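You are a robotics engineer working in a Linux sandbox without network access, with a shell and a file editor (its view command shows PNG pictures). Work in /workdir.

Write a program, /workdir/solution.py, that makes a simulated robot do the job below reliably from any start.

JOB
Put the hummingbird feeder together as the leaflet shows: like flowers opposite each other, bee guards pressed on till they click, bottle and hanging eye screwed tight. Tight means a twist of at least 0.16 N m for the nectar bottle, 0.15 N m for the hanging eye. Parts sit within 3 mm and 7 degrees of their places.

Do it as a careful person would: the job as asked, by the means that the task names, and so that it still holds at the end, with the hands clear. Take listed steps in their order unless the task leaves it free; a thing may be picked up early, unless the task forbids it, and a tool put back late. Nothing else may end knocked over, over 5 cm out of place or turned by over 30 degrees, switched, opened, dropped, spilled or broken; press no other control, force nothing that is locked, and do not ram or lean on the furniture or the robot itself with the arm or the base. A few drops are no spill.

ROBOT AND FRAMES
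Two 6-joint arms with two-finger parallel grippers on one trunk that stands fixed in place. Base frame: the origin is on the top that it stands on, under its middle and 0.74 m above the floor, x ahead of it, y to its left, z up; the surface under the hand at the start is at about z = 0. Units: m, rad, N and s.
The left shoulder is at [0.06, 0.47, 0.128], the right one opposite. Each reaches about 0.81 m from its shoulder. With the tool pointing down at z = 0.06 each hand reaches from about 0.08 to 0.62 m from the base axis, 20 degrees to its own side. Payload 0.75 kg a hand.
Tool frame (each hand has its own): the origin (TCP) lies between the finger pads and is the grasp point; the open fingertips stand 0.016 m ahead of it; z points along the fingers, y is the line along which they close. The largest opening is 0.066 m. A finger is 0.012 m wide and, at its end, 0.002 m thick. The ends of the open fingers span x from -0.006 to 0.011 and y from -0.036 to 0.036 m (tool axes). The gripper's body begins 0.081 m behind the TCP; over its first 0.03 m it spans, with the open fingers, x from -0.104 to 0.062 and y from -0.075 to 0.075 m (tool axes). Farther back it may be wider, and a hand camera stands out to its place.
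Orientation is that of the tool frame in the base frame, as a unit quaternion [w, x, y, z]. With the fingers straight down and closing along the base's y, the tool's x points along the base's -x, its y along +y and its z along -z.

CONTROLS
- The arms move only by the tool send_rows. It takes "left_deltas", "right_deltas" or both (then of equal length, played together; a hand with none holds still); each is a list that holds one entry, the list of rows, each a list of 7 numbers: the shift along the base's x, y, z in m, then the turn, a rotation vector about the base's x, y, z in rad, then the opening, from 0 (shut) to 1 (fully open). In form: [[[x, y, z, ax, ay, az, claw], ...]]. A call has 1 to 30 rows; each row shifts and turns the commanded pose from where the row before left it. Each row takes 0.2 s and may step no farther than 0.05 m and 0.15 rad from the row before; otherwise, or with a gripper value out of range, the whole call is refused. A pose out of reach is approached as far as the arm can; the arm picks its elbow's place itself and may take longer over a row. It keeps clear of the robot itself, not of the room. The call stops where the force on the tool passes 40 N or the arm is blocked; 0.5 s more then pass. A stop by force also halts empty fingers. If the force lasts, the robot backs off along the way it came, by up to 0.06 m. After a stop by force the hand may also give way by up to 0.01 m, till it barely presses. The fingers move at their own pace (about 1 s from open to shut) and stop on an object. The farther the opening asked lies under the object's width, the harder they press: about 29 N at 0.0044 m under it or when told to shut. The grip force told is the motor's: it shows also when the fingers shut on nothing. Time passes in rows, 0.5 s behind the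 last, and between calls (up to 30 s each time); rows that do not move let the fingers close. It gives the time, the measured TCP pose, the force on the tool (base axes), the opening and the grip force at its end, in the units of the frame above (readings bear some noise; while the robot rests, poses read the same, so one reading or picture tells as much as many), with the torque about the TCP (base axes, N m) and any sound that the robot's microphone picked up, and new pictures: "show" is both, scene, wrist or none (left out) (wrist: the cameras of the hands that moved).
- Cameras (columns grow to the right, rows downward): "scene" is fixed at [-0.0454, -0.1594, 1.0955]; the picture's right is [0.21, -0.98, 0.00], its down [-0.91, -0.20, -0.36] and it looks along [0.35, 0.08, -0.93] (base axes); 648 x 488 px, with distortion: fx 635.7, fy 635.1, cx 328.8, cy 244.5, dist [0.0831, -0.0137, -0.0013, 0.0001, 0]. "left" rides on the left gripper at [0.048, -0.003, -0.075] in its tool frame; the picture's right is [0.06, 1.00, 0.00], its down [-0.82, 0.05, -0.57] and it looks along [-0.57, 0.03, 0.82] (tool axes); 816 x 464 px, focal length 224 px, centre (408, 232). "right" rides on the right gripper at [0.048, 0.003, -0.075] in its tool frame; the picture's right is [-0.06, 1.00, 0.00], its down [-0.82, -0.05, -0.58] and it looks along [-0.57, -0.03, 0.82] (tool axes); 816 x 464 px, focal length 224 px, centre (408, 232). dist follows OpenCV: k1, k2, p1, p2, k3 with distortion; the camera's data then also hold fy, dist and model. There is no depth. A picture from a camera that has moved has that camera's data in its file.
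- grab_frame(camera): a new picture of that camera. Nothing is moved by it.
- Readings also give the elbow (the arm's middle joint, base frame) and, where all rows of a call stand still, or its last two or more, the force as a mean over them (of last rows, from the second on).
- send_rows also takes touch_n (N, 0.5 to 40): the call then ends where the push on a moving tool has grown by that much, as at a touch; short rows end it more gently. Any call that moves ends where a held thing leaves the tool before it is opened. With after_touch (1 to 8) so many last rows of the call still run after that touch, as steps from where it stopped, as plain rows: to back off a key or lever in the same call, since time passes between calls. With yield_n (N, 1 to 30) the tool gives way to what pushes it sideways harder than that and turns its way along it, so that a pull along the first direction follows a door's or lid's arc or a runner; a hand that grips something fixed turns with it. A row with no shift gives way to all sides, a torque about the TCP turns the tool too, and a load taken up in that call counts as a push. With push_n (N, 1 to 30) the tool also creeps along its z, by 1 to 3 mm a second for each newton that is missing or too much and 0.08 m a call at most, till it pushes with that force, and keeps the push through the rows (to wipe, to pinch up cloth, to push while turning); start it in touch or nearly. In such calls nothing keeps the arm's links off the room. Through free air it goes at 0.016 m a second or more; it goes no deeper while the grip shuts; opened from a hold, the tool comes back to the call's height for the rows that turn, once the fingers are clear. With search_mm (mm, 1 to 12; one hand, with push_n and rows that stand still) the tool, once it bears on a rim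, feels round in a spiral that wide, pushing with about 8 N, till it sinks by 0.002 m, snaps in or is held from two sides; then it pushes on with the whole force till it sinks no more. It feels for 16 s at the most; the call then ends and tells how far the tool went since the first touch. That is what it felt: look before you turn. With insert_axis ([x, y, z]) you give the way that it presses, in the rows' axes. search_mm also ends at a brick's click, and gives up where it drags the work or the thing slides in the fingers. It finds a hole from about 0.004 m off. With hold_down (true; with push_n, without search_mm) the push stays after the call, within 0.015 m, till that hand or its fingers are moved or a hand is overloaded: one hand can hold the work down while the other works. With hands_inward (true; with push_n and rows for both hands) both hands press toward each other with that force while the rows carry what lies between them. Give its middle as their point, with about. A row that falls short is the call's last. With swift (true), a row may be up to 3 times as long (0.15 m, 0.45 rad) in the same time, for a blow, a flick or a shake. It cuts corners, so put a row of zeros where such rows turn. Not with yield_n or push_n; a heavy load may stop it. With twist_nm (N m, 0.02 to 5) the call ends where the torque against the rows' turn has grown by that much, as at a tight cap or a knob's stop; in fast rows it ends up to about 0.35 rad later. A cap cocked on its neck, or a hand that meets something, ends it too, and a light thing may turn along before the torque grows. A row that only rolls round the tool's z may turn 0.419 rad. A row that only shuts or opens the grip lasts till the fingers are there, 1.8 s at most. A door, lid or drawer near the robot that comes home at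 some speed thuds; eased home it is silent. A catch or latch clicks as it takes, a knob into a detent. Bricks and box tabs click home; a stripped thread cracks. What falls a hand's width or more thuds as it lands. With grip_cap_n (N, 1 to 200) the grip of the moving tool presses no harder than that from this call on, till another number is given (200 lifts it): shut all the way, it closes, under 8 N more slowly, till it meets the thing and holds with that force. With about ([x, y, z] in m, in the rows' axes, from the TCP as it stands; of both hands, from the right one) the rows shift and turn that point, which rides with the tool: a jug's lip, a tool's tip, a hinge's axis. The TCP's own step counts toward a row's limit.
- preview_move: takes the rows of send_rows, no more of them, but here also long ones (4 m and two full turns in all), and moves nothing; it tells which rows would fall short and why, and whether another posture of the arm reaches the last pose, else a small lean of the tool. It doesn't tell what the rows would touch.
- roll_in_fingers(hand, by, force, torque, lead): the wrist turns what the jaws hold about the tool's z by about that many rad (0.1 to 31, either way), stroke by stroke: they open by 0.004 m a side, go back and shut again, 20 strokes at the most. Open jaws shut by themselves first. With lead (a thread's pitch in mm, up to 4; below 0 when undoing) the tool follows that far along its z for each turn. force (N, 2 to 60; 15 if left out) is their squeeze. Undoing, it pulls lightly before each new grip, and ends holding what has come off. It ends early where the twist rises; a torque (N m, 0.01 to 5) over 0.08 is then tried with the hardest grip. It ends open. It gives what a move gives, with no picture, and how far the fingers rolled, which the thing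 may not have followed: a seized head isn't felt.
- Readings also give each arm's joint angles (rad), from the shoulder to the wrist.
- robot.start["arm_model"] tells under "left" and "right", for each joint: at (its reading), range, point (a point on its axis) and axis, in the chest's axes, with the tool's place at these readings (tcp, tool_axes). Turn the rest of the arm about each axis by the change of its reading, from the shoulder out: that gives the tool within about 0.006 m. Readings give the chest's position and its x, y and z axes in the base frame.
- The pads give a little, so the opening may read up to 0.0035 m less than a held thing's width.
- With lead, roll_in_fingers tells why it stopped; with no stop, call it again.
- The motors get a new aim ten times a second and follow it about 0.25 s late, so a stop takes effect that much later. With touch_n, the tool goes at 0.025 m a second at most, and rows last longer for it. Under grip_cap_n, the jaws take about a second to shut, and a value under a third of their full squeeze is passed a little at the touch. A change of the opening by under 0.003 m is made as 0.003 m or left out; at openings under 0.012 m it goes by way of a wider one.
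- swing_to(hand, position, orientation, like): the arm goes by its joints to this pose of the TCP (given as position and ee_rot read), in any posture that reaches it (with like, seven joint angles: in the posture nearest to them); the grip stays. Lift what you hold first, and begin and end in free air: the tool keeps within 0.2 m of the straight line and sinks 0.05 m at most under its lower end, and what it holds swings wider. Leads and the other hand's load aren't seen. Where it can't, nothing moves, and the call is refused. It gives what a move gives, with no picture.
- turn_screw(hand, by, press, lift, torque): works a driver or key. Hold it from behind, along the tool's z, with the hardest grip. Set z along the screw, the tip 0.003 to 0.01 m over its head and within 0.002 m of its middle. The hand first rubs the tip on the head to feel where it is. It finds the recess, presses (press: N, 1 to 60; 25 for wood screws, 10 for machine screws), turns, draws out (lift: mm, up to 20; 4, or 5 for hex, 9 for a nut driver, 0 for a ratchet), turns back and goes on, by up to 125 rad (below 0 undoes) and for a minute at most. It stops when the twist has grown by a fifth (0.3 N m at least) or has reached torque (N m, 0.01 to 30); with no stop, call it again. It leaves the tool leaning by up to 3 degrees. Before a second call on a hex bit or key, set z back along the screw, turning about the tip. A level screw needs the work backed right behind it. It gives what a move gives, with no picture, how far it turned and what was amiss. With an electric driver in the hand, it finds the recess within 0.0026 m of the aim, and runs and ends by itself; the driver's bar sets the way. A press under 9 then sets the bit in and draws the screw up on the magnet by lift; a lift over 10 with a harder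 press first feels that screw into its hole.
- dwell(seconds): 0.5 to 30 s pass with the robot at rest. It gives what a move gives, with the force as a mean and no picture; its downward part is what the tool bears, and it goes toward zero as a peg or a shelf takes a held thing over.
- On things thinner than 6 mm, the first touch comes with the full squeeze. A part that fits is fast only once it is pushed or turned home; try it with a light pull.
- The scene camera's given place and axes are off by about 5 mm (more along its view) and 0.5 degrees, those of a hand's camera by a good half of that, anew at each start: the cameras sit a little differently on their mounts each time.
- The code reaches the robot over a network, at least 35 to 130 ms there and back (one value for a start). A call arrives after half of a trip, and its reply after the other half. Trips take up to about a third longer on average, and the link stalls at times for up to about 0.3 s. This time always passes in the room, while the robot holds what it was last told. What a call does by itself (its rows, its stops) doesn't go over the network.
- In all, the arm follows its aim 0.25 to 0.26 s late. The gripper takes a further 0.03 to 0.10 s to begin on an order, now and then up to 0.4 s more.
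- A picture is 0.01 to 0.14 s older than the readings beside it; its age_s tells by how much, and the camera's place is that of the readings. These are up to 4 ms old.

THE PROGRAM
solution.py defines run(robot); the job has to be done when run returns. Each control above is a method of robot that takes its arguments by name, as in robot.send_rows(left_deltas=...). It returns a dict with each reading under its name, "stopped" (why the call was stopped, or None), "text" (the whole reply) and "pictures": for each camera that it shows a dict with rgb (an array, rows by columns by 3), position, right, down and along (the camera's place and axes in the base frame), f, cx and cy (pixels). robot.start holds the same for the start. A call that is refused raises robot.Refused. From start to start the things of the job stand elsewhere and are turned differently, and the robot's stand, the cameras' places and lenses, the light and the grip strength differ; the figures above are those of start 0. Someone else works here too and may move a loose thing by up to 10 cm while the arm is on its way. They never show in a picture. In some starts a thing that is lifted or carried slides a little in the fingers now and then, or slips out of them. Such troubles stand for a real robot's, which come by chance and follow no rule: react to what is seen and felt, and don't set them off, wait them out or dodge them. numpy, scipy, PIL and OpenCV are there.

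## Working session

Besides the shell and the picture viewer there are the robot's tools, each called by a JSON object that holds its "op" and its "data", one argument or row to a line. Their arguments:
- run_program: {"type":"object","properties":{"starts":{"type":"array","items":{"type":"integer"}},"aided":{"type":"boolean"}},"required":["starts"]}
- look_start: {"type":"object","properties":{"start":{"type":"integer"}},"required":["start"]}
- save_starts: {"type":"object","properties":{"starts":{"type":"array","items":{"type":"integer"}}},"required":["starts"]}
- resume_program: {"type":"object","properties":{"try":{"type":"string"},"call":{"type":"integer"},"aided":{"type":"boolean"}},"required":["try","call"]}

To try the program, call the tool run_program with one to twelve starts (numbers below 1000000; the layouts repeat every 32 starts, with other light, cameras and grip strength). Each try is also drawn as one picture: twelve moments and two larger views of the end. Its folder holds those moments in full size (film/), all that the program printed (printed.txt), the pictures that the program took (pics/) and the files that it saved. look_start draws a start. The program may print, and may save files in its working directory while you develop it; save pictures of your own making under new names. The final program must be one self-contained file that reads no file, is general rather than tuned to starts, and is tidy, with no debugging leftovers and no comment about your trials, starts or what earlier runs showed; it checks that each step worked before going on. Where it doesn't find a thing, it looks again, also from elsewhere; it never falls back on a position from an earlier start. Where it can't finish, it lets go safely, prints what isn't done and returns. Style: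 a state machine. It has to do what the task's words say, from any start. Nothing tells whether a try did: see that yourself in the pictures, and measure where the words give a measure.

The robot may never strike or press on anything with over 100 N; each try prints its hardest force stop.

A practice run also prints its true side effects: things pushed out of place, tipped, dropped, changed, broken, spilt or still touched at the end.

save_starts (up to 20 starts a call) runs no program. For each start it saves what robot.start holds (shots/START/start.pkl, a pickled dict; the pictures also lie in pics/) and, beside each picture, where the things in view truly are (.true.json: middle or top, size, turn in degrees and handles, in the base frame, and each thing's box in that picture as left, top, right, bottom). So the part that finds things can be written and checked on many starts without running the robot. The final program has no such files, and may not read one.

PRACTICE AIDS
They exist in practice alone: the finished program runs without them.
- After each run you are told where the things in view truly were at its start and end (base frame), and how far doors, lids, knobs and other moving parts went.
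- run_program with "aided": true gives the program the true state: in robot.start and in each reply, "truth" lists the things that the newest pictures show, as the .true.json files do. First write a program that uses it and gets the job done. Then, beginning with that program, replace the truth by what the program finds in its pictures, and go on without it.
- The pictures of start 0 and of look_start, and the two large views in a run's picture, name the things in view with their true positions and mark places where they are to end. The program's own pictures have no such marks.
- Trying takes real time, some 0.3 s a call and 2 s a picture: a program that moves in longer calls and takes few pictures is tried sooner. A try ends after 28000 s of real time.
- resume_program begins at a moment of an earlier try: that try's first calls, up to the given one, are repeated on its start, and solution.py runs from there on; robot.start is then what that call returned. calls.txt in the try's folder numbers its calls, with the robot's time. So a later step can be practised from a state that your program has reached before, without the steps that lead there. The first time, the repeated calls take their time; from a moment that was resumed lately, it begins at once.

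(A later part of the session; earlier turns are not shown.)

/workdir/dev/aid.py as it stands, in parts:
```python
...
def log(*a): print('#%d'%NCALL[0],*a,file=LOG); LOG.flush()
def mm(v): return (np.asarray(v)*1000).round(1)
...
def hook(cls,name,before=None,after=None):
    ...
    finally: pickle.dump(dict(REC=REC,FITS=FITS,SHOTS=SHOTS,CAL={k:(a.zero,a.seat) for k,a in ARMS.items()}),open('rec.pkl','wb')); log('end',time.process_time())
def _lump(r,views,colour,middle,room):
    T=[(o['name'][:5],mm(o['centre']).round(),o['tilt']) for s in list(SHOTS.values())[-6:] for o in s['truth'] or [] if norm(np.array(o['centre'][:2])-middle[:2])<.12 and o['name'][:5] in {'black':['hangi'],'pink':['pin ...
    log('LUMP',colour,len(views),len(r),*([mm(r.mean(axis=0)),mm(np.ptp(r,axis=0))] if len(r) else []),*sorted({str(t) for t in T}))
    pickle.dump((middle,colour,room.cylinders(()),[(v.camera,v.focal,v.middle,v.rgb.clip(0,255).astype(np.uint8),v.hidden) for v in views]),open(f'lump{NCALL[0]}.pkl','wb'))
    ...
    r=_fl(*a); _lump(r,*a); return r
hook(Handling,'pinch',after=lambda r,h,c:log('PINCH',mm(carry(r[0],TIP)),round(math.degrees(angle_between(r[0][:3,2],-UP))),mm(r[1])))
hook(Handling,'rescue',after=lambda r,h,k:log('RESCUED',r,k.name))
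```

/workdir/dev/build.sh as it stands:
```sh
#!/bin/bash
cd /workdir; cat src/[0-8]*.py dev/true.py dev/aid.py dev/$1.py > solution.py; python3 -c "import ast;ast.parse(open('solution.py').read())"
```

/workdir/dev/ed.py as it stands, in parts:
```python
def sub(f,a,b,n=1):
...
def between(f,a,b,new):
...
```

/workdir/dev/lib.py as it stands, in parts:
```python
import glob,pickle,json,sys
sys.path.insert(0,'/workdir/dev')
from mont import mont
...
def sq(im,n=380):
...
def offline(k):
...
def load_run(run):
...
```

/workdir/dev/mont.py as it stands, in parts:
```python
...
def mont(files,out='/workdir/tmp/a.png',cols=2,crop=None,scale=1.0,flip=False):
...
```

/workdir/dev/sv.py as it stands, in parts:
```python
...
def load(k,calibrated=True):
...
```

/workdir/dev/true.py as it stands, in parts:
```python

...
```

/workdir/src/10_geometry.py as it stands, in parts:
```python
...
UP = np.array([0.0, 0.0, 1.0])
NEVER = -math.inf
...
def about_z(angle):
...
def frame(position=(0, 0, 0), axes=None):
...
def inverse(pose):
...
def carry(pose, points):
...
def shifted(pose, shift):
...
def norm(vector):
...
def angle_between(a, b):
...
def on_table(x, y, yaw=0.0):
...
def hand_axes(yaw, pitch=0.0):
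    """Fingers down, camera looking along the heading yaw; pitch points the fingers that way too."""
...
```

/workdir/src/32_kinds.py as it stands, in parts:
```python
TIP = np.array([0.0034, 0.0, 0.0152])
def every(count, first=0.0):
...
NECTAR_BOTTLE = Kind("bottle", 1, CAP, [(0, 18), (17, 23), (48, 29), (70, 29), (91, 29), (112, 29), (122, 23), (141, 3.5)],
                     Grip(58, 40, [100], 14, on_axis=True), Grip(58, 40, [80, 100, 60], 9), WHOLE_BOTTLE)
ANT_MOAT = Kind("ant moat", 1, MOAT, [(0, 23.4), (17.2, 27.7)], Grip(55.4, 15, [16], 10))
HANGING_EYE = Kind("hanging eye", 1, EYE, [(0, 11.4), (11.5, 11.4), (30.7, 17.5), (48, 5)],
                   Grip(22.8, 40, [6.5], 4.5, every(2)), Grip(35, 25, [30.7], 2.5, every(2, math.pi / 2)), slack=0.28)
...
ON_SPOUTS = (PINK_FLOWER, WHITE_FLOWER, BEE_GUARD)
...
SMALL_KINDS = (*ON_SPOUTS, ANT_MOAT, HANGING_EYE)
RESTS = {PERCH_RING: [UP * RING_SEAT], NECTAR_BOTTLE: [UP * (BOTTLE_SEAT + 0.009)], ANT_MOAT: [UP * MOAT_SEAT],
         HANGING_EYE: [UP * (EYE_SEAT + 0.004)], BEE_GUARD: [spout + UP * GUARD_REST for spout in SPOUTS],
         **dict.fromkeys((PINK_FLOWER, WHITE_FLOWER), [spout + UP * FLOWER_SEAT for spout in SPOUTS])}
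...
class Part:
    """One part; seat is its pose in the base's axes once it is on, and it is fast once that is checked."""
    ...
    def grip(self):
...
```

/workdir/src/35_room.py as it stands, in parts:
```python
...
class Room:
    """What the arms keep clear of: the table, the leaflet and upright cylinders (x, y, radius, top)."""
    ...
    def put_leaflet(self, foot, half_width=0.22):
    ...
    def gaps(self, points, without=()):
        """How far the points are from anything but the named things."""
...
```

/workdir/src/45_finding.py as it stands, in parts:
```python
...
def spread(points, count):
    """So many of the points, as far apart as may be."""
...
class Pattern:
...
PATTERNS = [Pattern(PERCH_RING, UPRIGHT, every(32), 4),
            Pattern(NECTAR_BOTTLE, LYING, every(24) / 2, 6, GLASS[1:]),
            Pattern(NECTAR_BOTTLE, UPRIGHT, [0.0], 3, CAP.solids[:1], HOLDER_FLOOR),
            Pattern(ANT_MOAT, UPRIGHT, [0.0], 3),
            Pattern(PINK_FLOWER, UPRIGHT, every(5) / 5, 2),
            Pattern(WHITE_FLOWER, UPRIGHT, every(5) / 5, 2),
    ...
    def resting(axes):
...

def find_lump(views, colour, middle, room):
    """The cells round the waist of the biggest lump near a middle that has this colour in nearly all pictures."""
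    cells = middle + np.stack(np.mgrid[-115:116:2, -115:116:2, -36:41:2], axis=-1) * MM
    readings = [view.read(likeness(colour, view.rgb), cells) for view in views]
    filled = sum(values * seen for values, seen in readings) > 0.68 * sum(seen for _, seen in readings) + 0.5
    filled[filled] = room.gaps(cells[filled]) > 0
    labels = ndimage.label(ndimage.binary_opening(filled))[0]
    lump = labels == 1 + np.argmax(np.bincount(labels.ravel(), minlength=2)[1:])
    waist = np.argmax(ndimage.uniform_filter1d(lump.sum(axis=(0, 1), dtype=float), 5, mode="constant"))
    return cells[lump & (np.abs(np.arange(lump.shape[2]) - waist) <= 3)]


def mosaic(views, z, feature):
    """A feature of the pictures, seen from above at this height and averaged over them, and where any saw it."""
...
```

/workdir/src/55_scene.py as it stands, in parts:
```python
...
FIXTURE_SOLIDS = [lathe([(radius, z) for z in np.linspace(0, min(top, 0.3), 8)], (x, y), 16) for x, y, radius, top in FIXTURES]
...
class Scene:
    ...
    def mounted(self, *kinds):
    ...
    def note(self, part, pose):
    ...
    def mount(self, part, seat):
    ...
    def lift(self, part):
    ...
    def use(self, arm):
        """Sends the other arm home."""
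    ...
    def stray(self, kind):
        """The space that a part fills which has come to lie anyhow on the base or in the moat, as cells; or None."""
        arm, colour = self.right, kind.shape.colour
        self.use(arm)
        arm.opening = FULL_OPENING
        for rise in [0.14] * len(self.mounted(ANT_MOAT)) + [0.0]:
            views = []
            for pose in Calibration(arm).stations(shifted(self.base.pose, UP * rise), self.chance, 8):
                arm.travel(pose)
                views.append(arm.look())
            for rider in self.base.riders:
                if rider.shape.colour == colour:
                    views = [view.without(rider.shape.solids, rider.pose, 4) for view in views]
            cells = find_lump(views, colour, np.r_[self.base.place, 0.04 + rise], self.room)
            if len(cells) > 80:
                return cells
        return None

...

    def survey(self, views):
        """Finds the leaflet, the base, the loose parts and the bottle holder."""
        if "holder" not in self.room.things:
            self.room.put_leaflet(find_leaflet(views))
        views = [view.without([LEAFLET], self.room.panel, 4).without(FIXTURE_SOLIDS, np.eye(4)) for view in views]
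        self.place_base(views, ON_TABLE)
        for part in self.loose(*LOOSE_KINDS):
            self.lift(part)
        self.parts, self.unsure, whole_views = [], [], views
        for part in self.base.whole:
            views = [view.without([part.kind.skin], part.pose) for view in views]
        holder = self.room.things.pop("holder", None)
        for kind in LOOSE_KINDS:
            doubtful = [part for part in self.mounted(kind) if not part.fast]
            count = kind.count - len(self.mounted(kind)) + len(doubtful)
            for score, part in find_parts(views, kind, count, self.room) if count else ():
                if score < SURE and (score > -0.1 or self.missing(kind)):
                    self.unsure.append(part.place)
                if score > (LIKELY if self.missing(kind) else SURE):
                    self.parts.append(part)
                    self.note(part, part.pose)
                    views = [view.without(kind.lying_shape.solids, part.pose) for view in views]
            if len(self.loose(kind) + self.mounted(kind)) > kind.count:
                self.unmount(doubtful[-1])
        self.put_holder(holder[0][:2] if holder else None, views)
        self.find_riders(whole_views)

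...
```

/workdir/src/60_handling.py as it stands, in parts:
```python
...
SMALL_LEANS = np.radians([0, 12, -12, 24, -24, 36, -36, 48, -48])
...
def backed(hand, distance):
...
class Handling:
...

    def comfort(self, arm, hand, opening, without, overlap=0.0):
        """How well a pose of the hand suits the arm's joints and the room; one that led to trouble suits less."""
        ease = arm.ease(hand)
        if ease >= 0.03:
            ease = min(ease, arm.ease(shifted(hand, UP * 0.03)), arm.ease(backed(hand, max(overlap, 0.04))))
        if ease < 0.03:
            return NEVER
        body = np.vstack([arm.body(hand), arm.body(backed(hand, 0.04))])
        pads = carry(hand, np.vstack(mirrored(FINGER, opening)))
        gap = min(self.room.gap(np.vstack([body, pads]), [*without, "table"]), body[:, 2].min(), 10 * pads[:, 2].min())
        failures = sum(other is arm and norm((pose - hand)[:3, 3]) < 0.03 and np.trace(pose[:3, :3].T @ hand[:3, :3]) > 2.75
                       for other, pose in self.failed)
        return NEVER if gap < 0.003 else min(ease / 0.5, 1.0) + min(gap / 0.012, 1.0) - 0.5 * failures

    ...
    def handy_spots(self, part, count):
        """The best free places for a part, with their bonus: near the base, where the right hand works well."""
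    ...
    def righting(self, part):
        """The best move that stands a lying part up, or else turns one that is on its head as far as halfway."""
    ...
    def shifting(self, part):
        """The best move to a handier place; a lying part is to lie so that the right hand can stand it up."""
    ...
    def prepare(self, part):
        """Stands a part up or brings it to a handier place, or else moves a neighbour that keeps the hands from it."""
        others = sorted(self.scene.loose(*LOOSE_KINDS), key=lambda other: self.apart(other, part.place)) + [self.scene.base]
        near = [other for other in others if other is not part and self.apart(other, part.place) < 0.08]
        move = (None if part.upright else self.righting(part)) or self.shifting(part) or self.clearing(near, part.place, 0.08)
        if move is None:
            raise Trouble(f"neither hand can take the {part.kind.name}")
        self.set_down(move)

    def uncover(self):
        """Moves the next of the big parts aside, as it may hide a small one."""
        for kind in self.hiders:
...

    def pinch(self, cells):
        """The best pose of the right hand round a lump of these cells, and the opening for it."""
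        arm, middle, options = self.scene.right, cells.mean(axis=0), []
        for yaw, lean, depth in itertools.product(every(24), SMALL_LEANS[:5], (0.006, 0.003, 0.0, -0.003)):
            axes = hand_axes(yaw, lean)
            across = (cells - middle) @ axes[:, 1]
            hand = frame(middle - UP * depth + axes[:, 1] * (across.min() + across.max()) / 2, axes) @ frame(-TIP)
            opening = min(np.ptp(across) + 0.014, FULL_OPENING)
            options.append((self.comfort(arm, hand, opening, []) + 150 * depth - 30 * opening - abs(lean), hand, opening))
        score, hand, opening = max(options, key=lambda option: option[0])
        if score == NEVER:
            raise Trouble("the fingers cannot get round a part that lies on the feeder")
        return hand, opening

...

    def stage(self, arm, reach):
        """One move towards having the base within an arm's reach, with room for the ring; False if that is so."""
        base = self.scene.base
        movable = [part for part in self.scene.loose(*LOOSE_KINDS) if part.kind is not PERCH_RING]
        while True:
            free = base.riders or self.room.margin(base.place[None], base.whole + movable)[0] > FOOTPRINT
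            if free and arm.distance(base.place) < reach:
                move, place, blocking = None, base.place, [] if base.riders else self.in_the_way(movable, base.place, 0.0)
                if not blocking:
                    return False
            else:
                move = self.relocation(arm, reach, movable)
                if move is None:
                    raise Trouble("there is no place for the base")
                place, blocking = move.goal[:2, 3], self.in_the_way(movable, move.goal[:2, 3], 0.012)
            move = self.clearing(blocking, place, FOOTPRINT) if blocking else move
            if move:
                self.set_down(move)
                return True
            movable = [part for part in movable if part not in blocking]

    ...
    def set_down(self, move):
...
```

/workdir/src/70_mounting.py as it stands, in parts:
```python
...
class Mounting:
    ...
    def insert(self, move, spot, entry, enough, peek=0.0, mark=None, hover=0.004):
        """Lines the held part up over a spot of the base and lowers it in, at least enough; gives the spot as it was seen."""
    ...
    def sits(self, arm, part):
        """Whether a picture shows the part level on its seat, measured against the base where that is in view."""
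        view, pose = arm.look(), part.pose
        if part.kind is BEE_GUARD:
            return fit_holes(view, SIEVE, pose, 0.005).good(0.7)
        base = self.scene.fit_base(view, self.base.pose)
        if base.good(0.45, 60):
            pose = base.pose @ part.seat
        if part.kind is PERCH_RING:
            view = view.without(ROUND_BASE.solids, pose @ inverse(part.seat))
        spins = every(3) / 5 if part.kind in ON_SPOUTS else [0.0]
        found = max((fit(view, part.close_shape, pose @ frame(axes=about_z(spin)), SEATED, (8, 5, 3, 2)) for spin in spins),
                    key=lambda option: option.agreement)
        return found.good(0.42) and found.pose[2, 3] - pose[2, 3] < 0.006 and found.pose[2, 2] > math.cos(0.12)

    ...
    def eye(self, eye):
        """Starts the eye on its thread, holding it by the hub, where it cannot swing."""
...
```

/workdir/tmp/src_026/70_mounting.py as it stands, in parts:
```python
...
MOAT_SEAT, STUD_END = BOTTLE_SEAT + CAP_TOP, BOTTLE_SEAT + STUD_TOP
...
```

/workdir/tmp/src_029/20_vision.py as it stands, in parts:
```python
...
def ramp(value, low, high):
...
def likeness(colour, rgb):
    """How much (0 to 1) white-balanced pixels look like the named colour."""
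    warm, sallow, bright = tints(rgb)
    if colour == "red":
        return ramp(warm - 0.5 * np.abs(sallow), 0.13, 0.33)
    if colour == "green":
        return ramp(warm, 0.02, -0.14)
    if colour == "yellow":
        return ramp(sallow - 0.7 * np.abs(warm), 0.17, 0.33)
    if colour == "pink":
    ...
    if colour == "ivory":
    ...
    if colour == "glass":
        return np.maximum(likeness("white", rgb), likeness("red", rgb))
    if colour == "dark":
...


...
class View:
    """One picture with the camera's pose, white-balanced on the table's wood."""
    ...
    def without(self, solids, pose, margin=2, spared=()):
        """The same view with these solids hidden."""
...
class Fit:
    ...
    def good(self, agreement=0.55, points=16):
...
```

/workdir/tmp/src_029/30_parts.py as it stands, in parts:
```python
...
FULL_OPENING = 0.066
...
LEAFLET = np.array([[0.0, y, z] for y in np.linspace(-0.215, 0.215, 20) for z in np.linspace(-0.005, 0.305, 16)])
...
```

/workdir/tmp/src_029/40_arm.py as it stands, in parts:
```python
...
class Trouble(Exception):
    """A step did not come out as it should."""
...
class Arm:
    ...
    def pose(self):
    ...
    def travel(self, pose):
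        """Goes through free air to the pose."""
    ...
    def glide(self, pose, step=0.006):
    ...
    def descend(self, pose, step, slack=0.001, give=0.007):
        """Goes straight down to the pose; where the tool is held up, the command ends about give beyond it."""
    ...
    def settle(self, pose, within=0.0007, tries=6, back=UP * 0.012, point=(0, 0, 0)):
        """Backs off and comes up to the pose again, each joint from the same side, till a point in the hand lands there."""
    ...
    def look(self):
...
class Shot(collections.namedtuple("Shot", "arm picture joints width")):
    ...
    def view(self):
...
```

```bash
cd /workdir; cat > tmp/p.py <<'E'
import sys; sys.path.insert(0,'/workdir/dev')
from ed import *
sub('src/20_vision.py','return np.maximum(likeness("white", rgb), likeness("red", rgb))','return np.maximum(ramp(np.abs(sallow), 0.13, 0.05) * ramp(bright, 70, 110), likeness("red", rgb))')
sub('src/70_mounting.py','''        spins = every(3) / 5 if part.kind in ON_SPOUTS else [0.0]
''','''        spins, agreement, play = (every(3) / 5, 0.58, 0.004) if part.kind in ON_SPOUTS else ([0.0], 0.42, 0.006)
''')
sub('src/70_mounting.py','found.good(0.42) and found.pose[2, 3] - pose[2, 3] < 0.006','found.good(agreement) and found.pose[2, 3] - pose[2, 3] < play')
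sub('src/45_finding.py','def find_lump(views, colour, middle, room):','def find_lump(views, colour, middle, radius, room):')
sub('src/45_finding.py','''    filled[filled] = room.gaps(cells[filled]) > 0
''','''    filled &= np.linalg.norm((cells - middle)[..., :2], axis=-1) < radius
    filled[filled] = room.gaps(cells[filled]) > 0
''')
sub('src/55_scene.py','for rise in [0.14] * len(self.mounted(ANT_MOAT)) + [0.0]:','for rise, radius in [(0.14, 0.05)] * len(self.mounted(ANT_MOAT)) + [(0.0, 0.11)]:')
sub('src/55_scene.py','views.append(arm.look())','views.append(self.without_fixtures(arm.look()))')
sub('src/55_scene.py','0.04 + rise], self.room)','0.04 + rise], radius, self.room)')
sub('src/55_scene.py','if len(cells) > 80:','if len(cells) > 40 * (kind.radius / 0.008) ** 1.5:')
sub('src/55_scene.py','views = [view.without([LEAFLET], self.room.panel, 4).without(FIXTURE_SOLIDS, np.eye(4)) for view in views]','views = [self.without_fixtures(view) for view in views]')
sub('src/55_scene.py','    def survey(self, views):','''    def without_fixtures(self, view):
        return view.without([LEAFLET], self.room.panel, 4).without(FIXTURE_SOLIDS, np.eye(4))

    def survey(self, views):''')
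sub('src/60_handling.py','def comfort(self, arm, hand, opening, without, overlap=0.0):','def comfort(self, arm, hand, opening, without, overlap=0.0, least=0.003):')
sub('src/60_handling.py','NEVER if gap < 0.003 else','NEVER if gap < least else')
between('src/60_handling.py','    def pinch(self','    def stage(self','''    def pinch(self, cells, without):
        """The best pose of the right hand round a lump of these cells, and the opening for it."""
        arm, middle, options = self.scene.right, cells.mean(axis=0), []
        for yaw, lean, depth in itertools.product(every(24), SMALL_LEANS[:5], (0.009, 0.007, 0.005, 0.003, 0.001)):
            axes = hand_axes(yaw, lean)
            across = (cells - middle) @ axes[:, 1]
            hand = frame(middle - UP * depth + axes[:, 1] * (across.min() + across.max()) / 2, axes) @ frame(-TIP)
            opening = min(np.ptp(across) + 0.012, FULL_OPENING)
            score = self.comfort(arm, hand, opening, without, least=0.0005) + 200 * depth - 30 * opening - abs(lean)
            options.append((score, hand, opening))
        return max(options, key=lambda option: option[0])

    def lay_aside(self, kind, cells, without=()):
        """Takes a small part that fills these cells, however it lies, and lays it on a free place of the table."""
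        arm, (score, hand, opening) = self.scene.right, self.pinch(cells, without)
        ends = [frame([*place, kind.radius], hand_axes(yaw)) @ frame(-TIP)
                for _, place in self.handy_spots(Part(NECTAR_BOTTLE, hand), 4) for yaw in every(8)]
        if score == NEVER or not ends:
            raise Trouble(f"the fingers cannot get round the {kind.name}")
        end = max(ends, key=lambda pose: self.comfort(arm, pose, opening, []))
        self.scene.use(arm)
        self.latest, arm.opening = [(arm, hand)], opening
        arm.travel(backed(hand, 0.04))
        arm.settle(backed(hand, 0.02), 0.0015, 3, -hand[:3, 2] * 0.008)
        arm.glide(hand, 0.004)
        arm.grip(0.0, 20)
        if arm.width < 0.004:
            raise Trouble(f"the fingers do not hold the {kind.name}")
        arm.glide(shifted(arm.pose, UP * 0.04), 0.006)
        arm.load = carry(inverse(hand), cells[spread(cells, 20)])
        arm.travel(shifted(end, UP * 0.025))
        arm.descend(end, 0.004)
        arm.grip(opening)

    def rescue(self, kind):
        """Lays aside a part that lies anyhow on the feeder, unless it stands on the stud; False if none is seen there."""
        cells = self.scene.stray(kind)
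        if cells is None:
            return False
        if cells[:, 2].max() > STUD_END and norm(cells[:, :2].mean(axis=0) - self.scene.base.place) < 0.006:
            self.scene.mount(Part(kind, np.eye(4)), frame(RESTS[kind][0]))
        else:
            self.lay_aside(kind, cells)
        return True

''')
sub('src/60_handling.py','''        if move is None:
            raise Trouble(f"neither hand can take the {part.kind.name}")
        self.set_down(move)
''','''        if move is None:
            if part.kind in SMALL_KINDS:
                self.lay_aside(part.kind, carry(part.pose, part.kind.skin), [part])
            raise Trouble(f"neither hand can take the {part.kind.name} as it lay")
        self.set_down(move)
''')
sub('dev/aid.py','def _lump(r,views,colour,middle,room):','def _lump(r,views,colour,middle,radius,room):')
between('dev/aid.py',"hook(Handling,'pinch'","hook(Handling,'rescue'","hook(Handling,'pinch',after=lambda r,h,c,w:log('PINCH %.1f'%r[0],mm(carry(r[1],TIP)),round(math.degrees(angle_between(r[1][:3,2],-UP))),mm(r[2])))\n")
E
python3 tmp/p.py; cat > tmp/v.py <<'E'
import sys; sys.path.insert(0,'/workdir/dev')
from lib import *
sc,h=offline(22)
for p in sc.parts: sc.lift(p)
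sc.room.things['holder']=[(0.435,-0.19,0.04,0.017)]
for yaw in (-117,0,45):
    e=Part(HANGING_EYE,HANGING_EYE.resting(np.array([0.393,-0.22]),about_z(math.radians(yaw))@PATTERNS[-2].pose[:3,:3])); sc.note(e,e.pose)
    s,hand,o=h.pinch(carry(e.pose,e.kind.skin),[e]); print(s,carry(hand,TIP),o,bool(h.righting(e)),bool(h.shifting(e))); sc.lift(e)
for f in sorted(glob.glob('/workdir/runs/030_start57/lump*.pkl')+glob.glob('/workdir/runs/030_start100/lump*.pkl')):
    middle,colour,cyl,V=pickle.load(open(f,'rb')); views=[]
    for cam,fo,mi,rgb,hid in V:
        v=View.__new__(View); v.camera,v.focal,v.middle,v.rgb,v.hidden,v.size=cam,fo,mi,rgb.astype(np.float32),hid,np.array([816,464]); views.append(v.without(FIXTURE_SOLIDS,np.eye(4)))
    r=Room(); r.put_leaflet(on_table(0.6,0)); r.things['a']=[tuple(c) for c in cyl.T]
    c=find_lump(views,colour,middle,0.05 if middle[2]>.1 else 0.11,r); print(f[-20:],colour,middle[2],len(c),(c.mean(axis=0)*1000).round() if len(c) else '')
E
python3 tmp/v.py
```

```text
1.578613363952944 [ 0.3952 -0.2184  0.0001] 0.04914430010322618 True True
1.539393428133401 [ 0.3906 -0.2208  0.0021] 0.05425429840188106 False False
1.7447868407373794 [ 0.391  -0.222   0.0021] 0.04700000000000003 False True
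tart100/lump1004.pkl black 0.18000000000000002 0 
tart100/lump1021.pkl black 0.04 0 
tart100/lump1112.pkl black 0.18000000000000002 45 [ 332. -288.  176.]
tart100/lump1194.pkl black 0.18000000000000002 23 [ 333. -285.  178.]
tart100/lump1211.pkl black 0.04 0 
tart100/lump1306.pkl black 0.18000000000000002 0 
tart100/lump1323.pkl black 0.04 0 
tart100/lump1422.pkl black 0.18000000000000002 48 [ 304. -108.  177.]
tart100/lump1439.pkl black 0.04 0 
tart100/lump1536.pkl black 0.18000000000000002 0 
tart100/lump1554.pkl black 0.04 0 
start100/lump496.pkl yellow 0.04 201 [ 502. -384.   52.]
start100/lump925.pkl black 0.18000000000000002 131 [ 477. -409.  180.]
start57/lump1058.pkl yellow 0.04 98 [ 124. -154.   46.]
start57/lump1146.pkl yellow 0.04 266 [ 135. -155.   42.]
start57/lump1226.pkl yellow 0.04 265 [ 135. -154.   42.]
start57/lump1309.pkl yellow 0.04 265 [ 135. -155.   42.]
start57/lump1391.pkl yellow 0.04 219 [ 135. -154.   42.]
start57/lump1473.pkl yellow 0.04 271 [ 135. -155.   42.]
_start57/lump278.pkl ivory 0.04 588 [ 105. -145.   56.]
_start57/lump365.pkl ivory 0.04 596 [ 105. -145.   56.]
_start57/lump456.pkl ivory 0.04 502 [ 106. -145.   56.]
_start57/lump541.pkl ivory 0.04 249 [ 109. -147.   60.]
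_start57/lump766.pkl yellow 0.04 102 [ 125. -155.   42.]
_start57/lump856.pkl yellow 0.04 44 [ 123. -153.   47.]
_start57/lump956.pkl yellow 0.04 50 [ 125. -153.   41.]
```

```bash
cd /workdir; sed -i 's|if len(cells) > 40 \* (kind.radius / 0.008) \*\* 1.5:|if len(cells) > 0.6 * (kind.radius / MM) ** 2:|' src/55_scene.py; cat > tmp/v.py <<'E'
import sys; sys.path.insert(0,'/workdir/dev')
import lib
from lib import *
lib.TABLE_X=(-0.2,0.9); lib.TABLE_Y=(-0.8,0.8); ims=[]
for run in ('030_start100','030_start35','030_start45'):
    sc,d,shot=load_run(run); ns=[n for n in sorted(d['SHOTS']) if n>100][:70]; V=[shot(n).view() for n in ns]; V=[v for v in V if v.camera[2,3]>.24]
    im=np.stack([mosaic(V,0.0,lambda rgb:rgb[...,c])[1] for c in (2,1,0)],-1).clip(0,255).astype(np.uint8).copy()
    cv2.rectangle(im,(int((0.8-0.57)*500),int(0.13*500)),(int((0.8+0.57)*500),int(0.88*500)),(255,0,0),1); ims.append(sq(im[::-1,::-1].copy(),520))
mont(ims,cols=3)
E
python3 tmp/v.py
```

```text
(no output)
```

View /workdir/tmp/a.png

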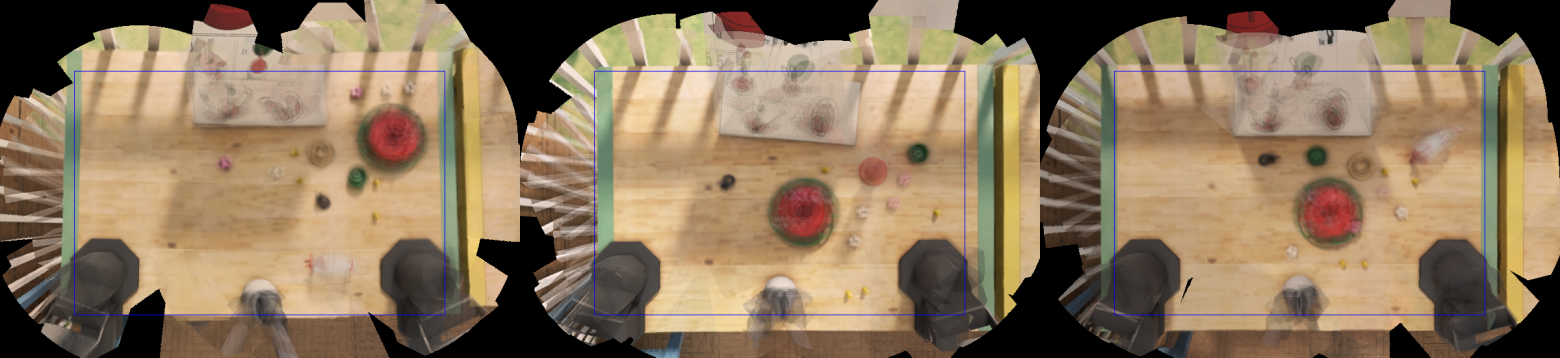

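```bash
cd /workdir; ls; wc -l src/*; cat dev/build.sh; cat dev/dry2.sh
```

```text
dev
pics
runs
shots
solution.py
src
start0
tmp
    99 src/10_geometry.py
   221 src/20_vision.py
    70 src/30_parts.py
   118 src/32_kinds.py
    52 src/35_room.py
   322 src/40_arm.py
   246 src/45_finding.py
    97 src/50_calibration.py
   290 src/55_scene.py
   340 src/60_handling.py
   332 src/70_mounting.py
   104 src/80_machine.py
  2291 total
#!/bin/bash
cd /workdir; cat src/[0-8]*.py dev/true.py dev/aid.py dev/$1.py > solution.py; python3 -c "import ast;ast.parse(open('solution.py').read())"
(timeout 570 python3 dry.py $1 "range(0,32,2)" $2 > ../tmp/d0.txt 2>&1 &  timeout 570 python3 dry.py $1 "range(1,32,2)" $2 > ../tmp/d1.txt 2>&1; wait); cat ../tmp/d0.txt ../tmp/d1.txt | cut -c1-230
```

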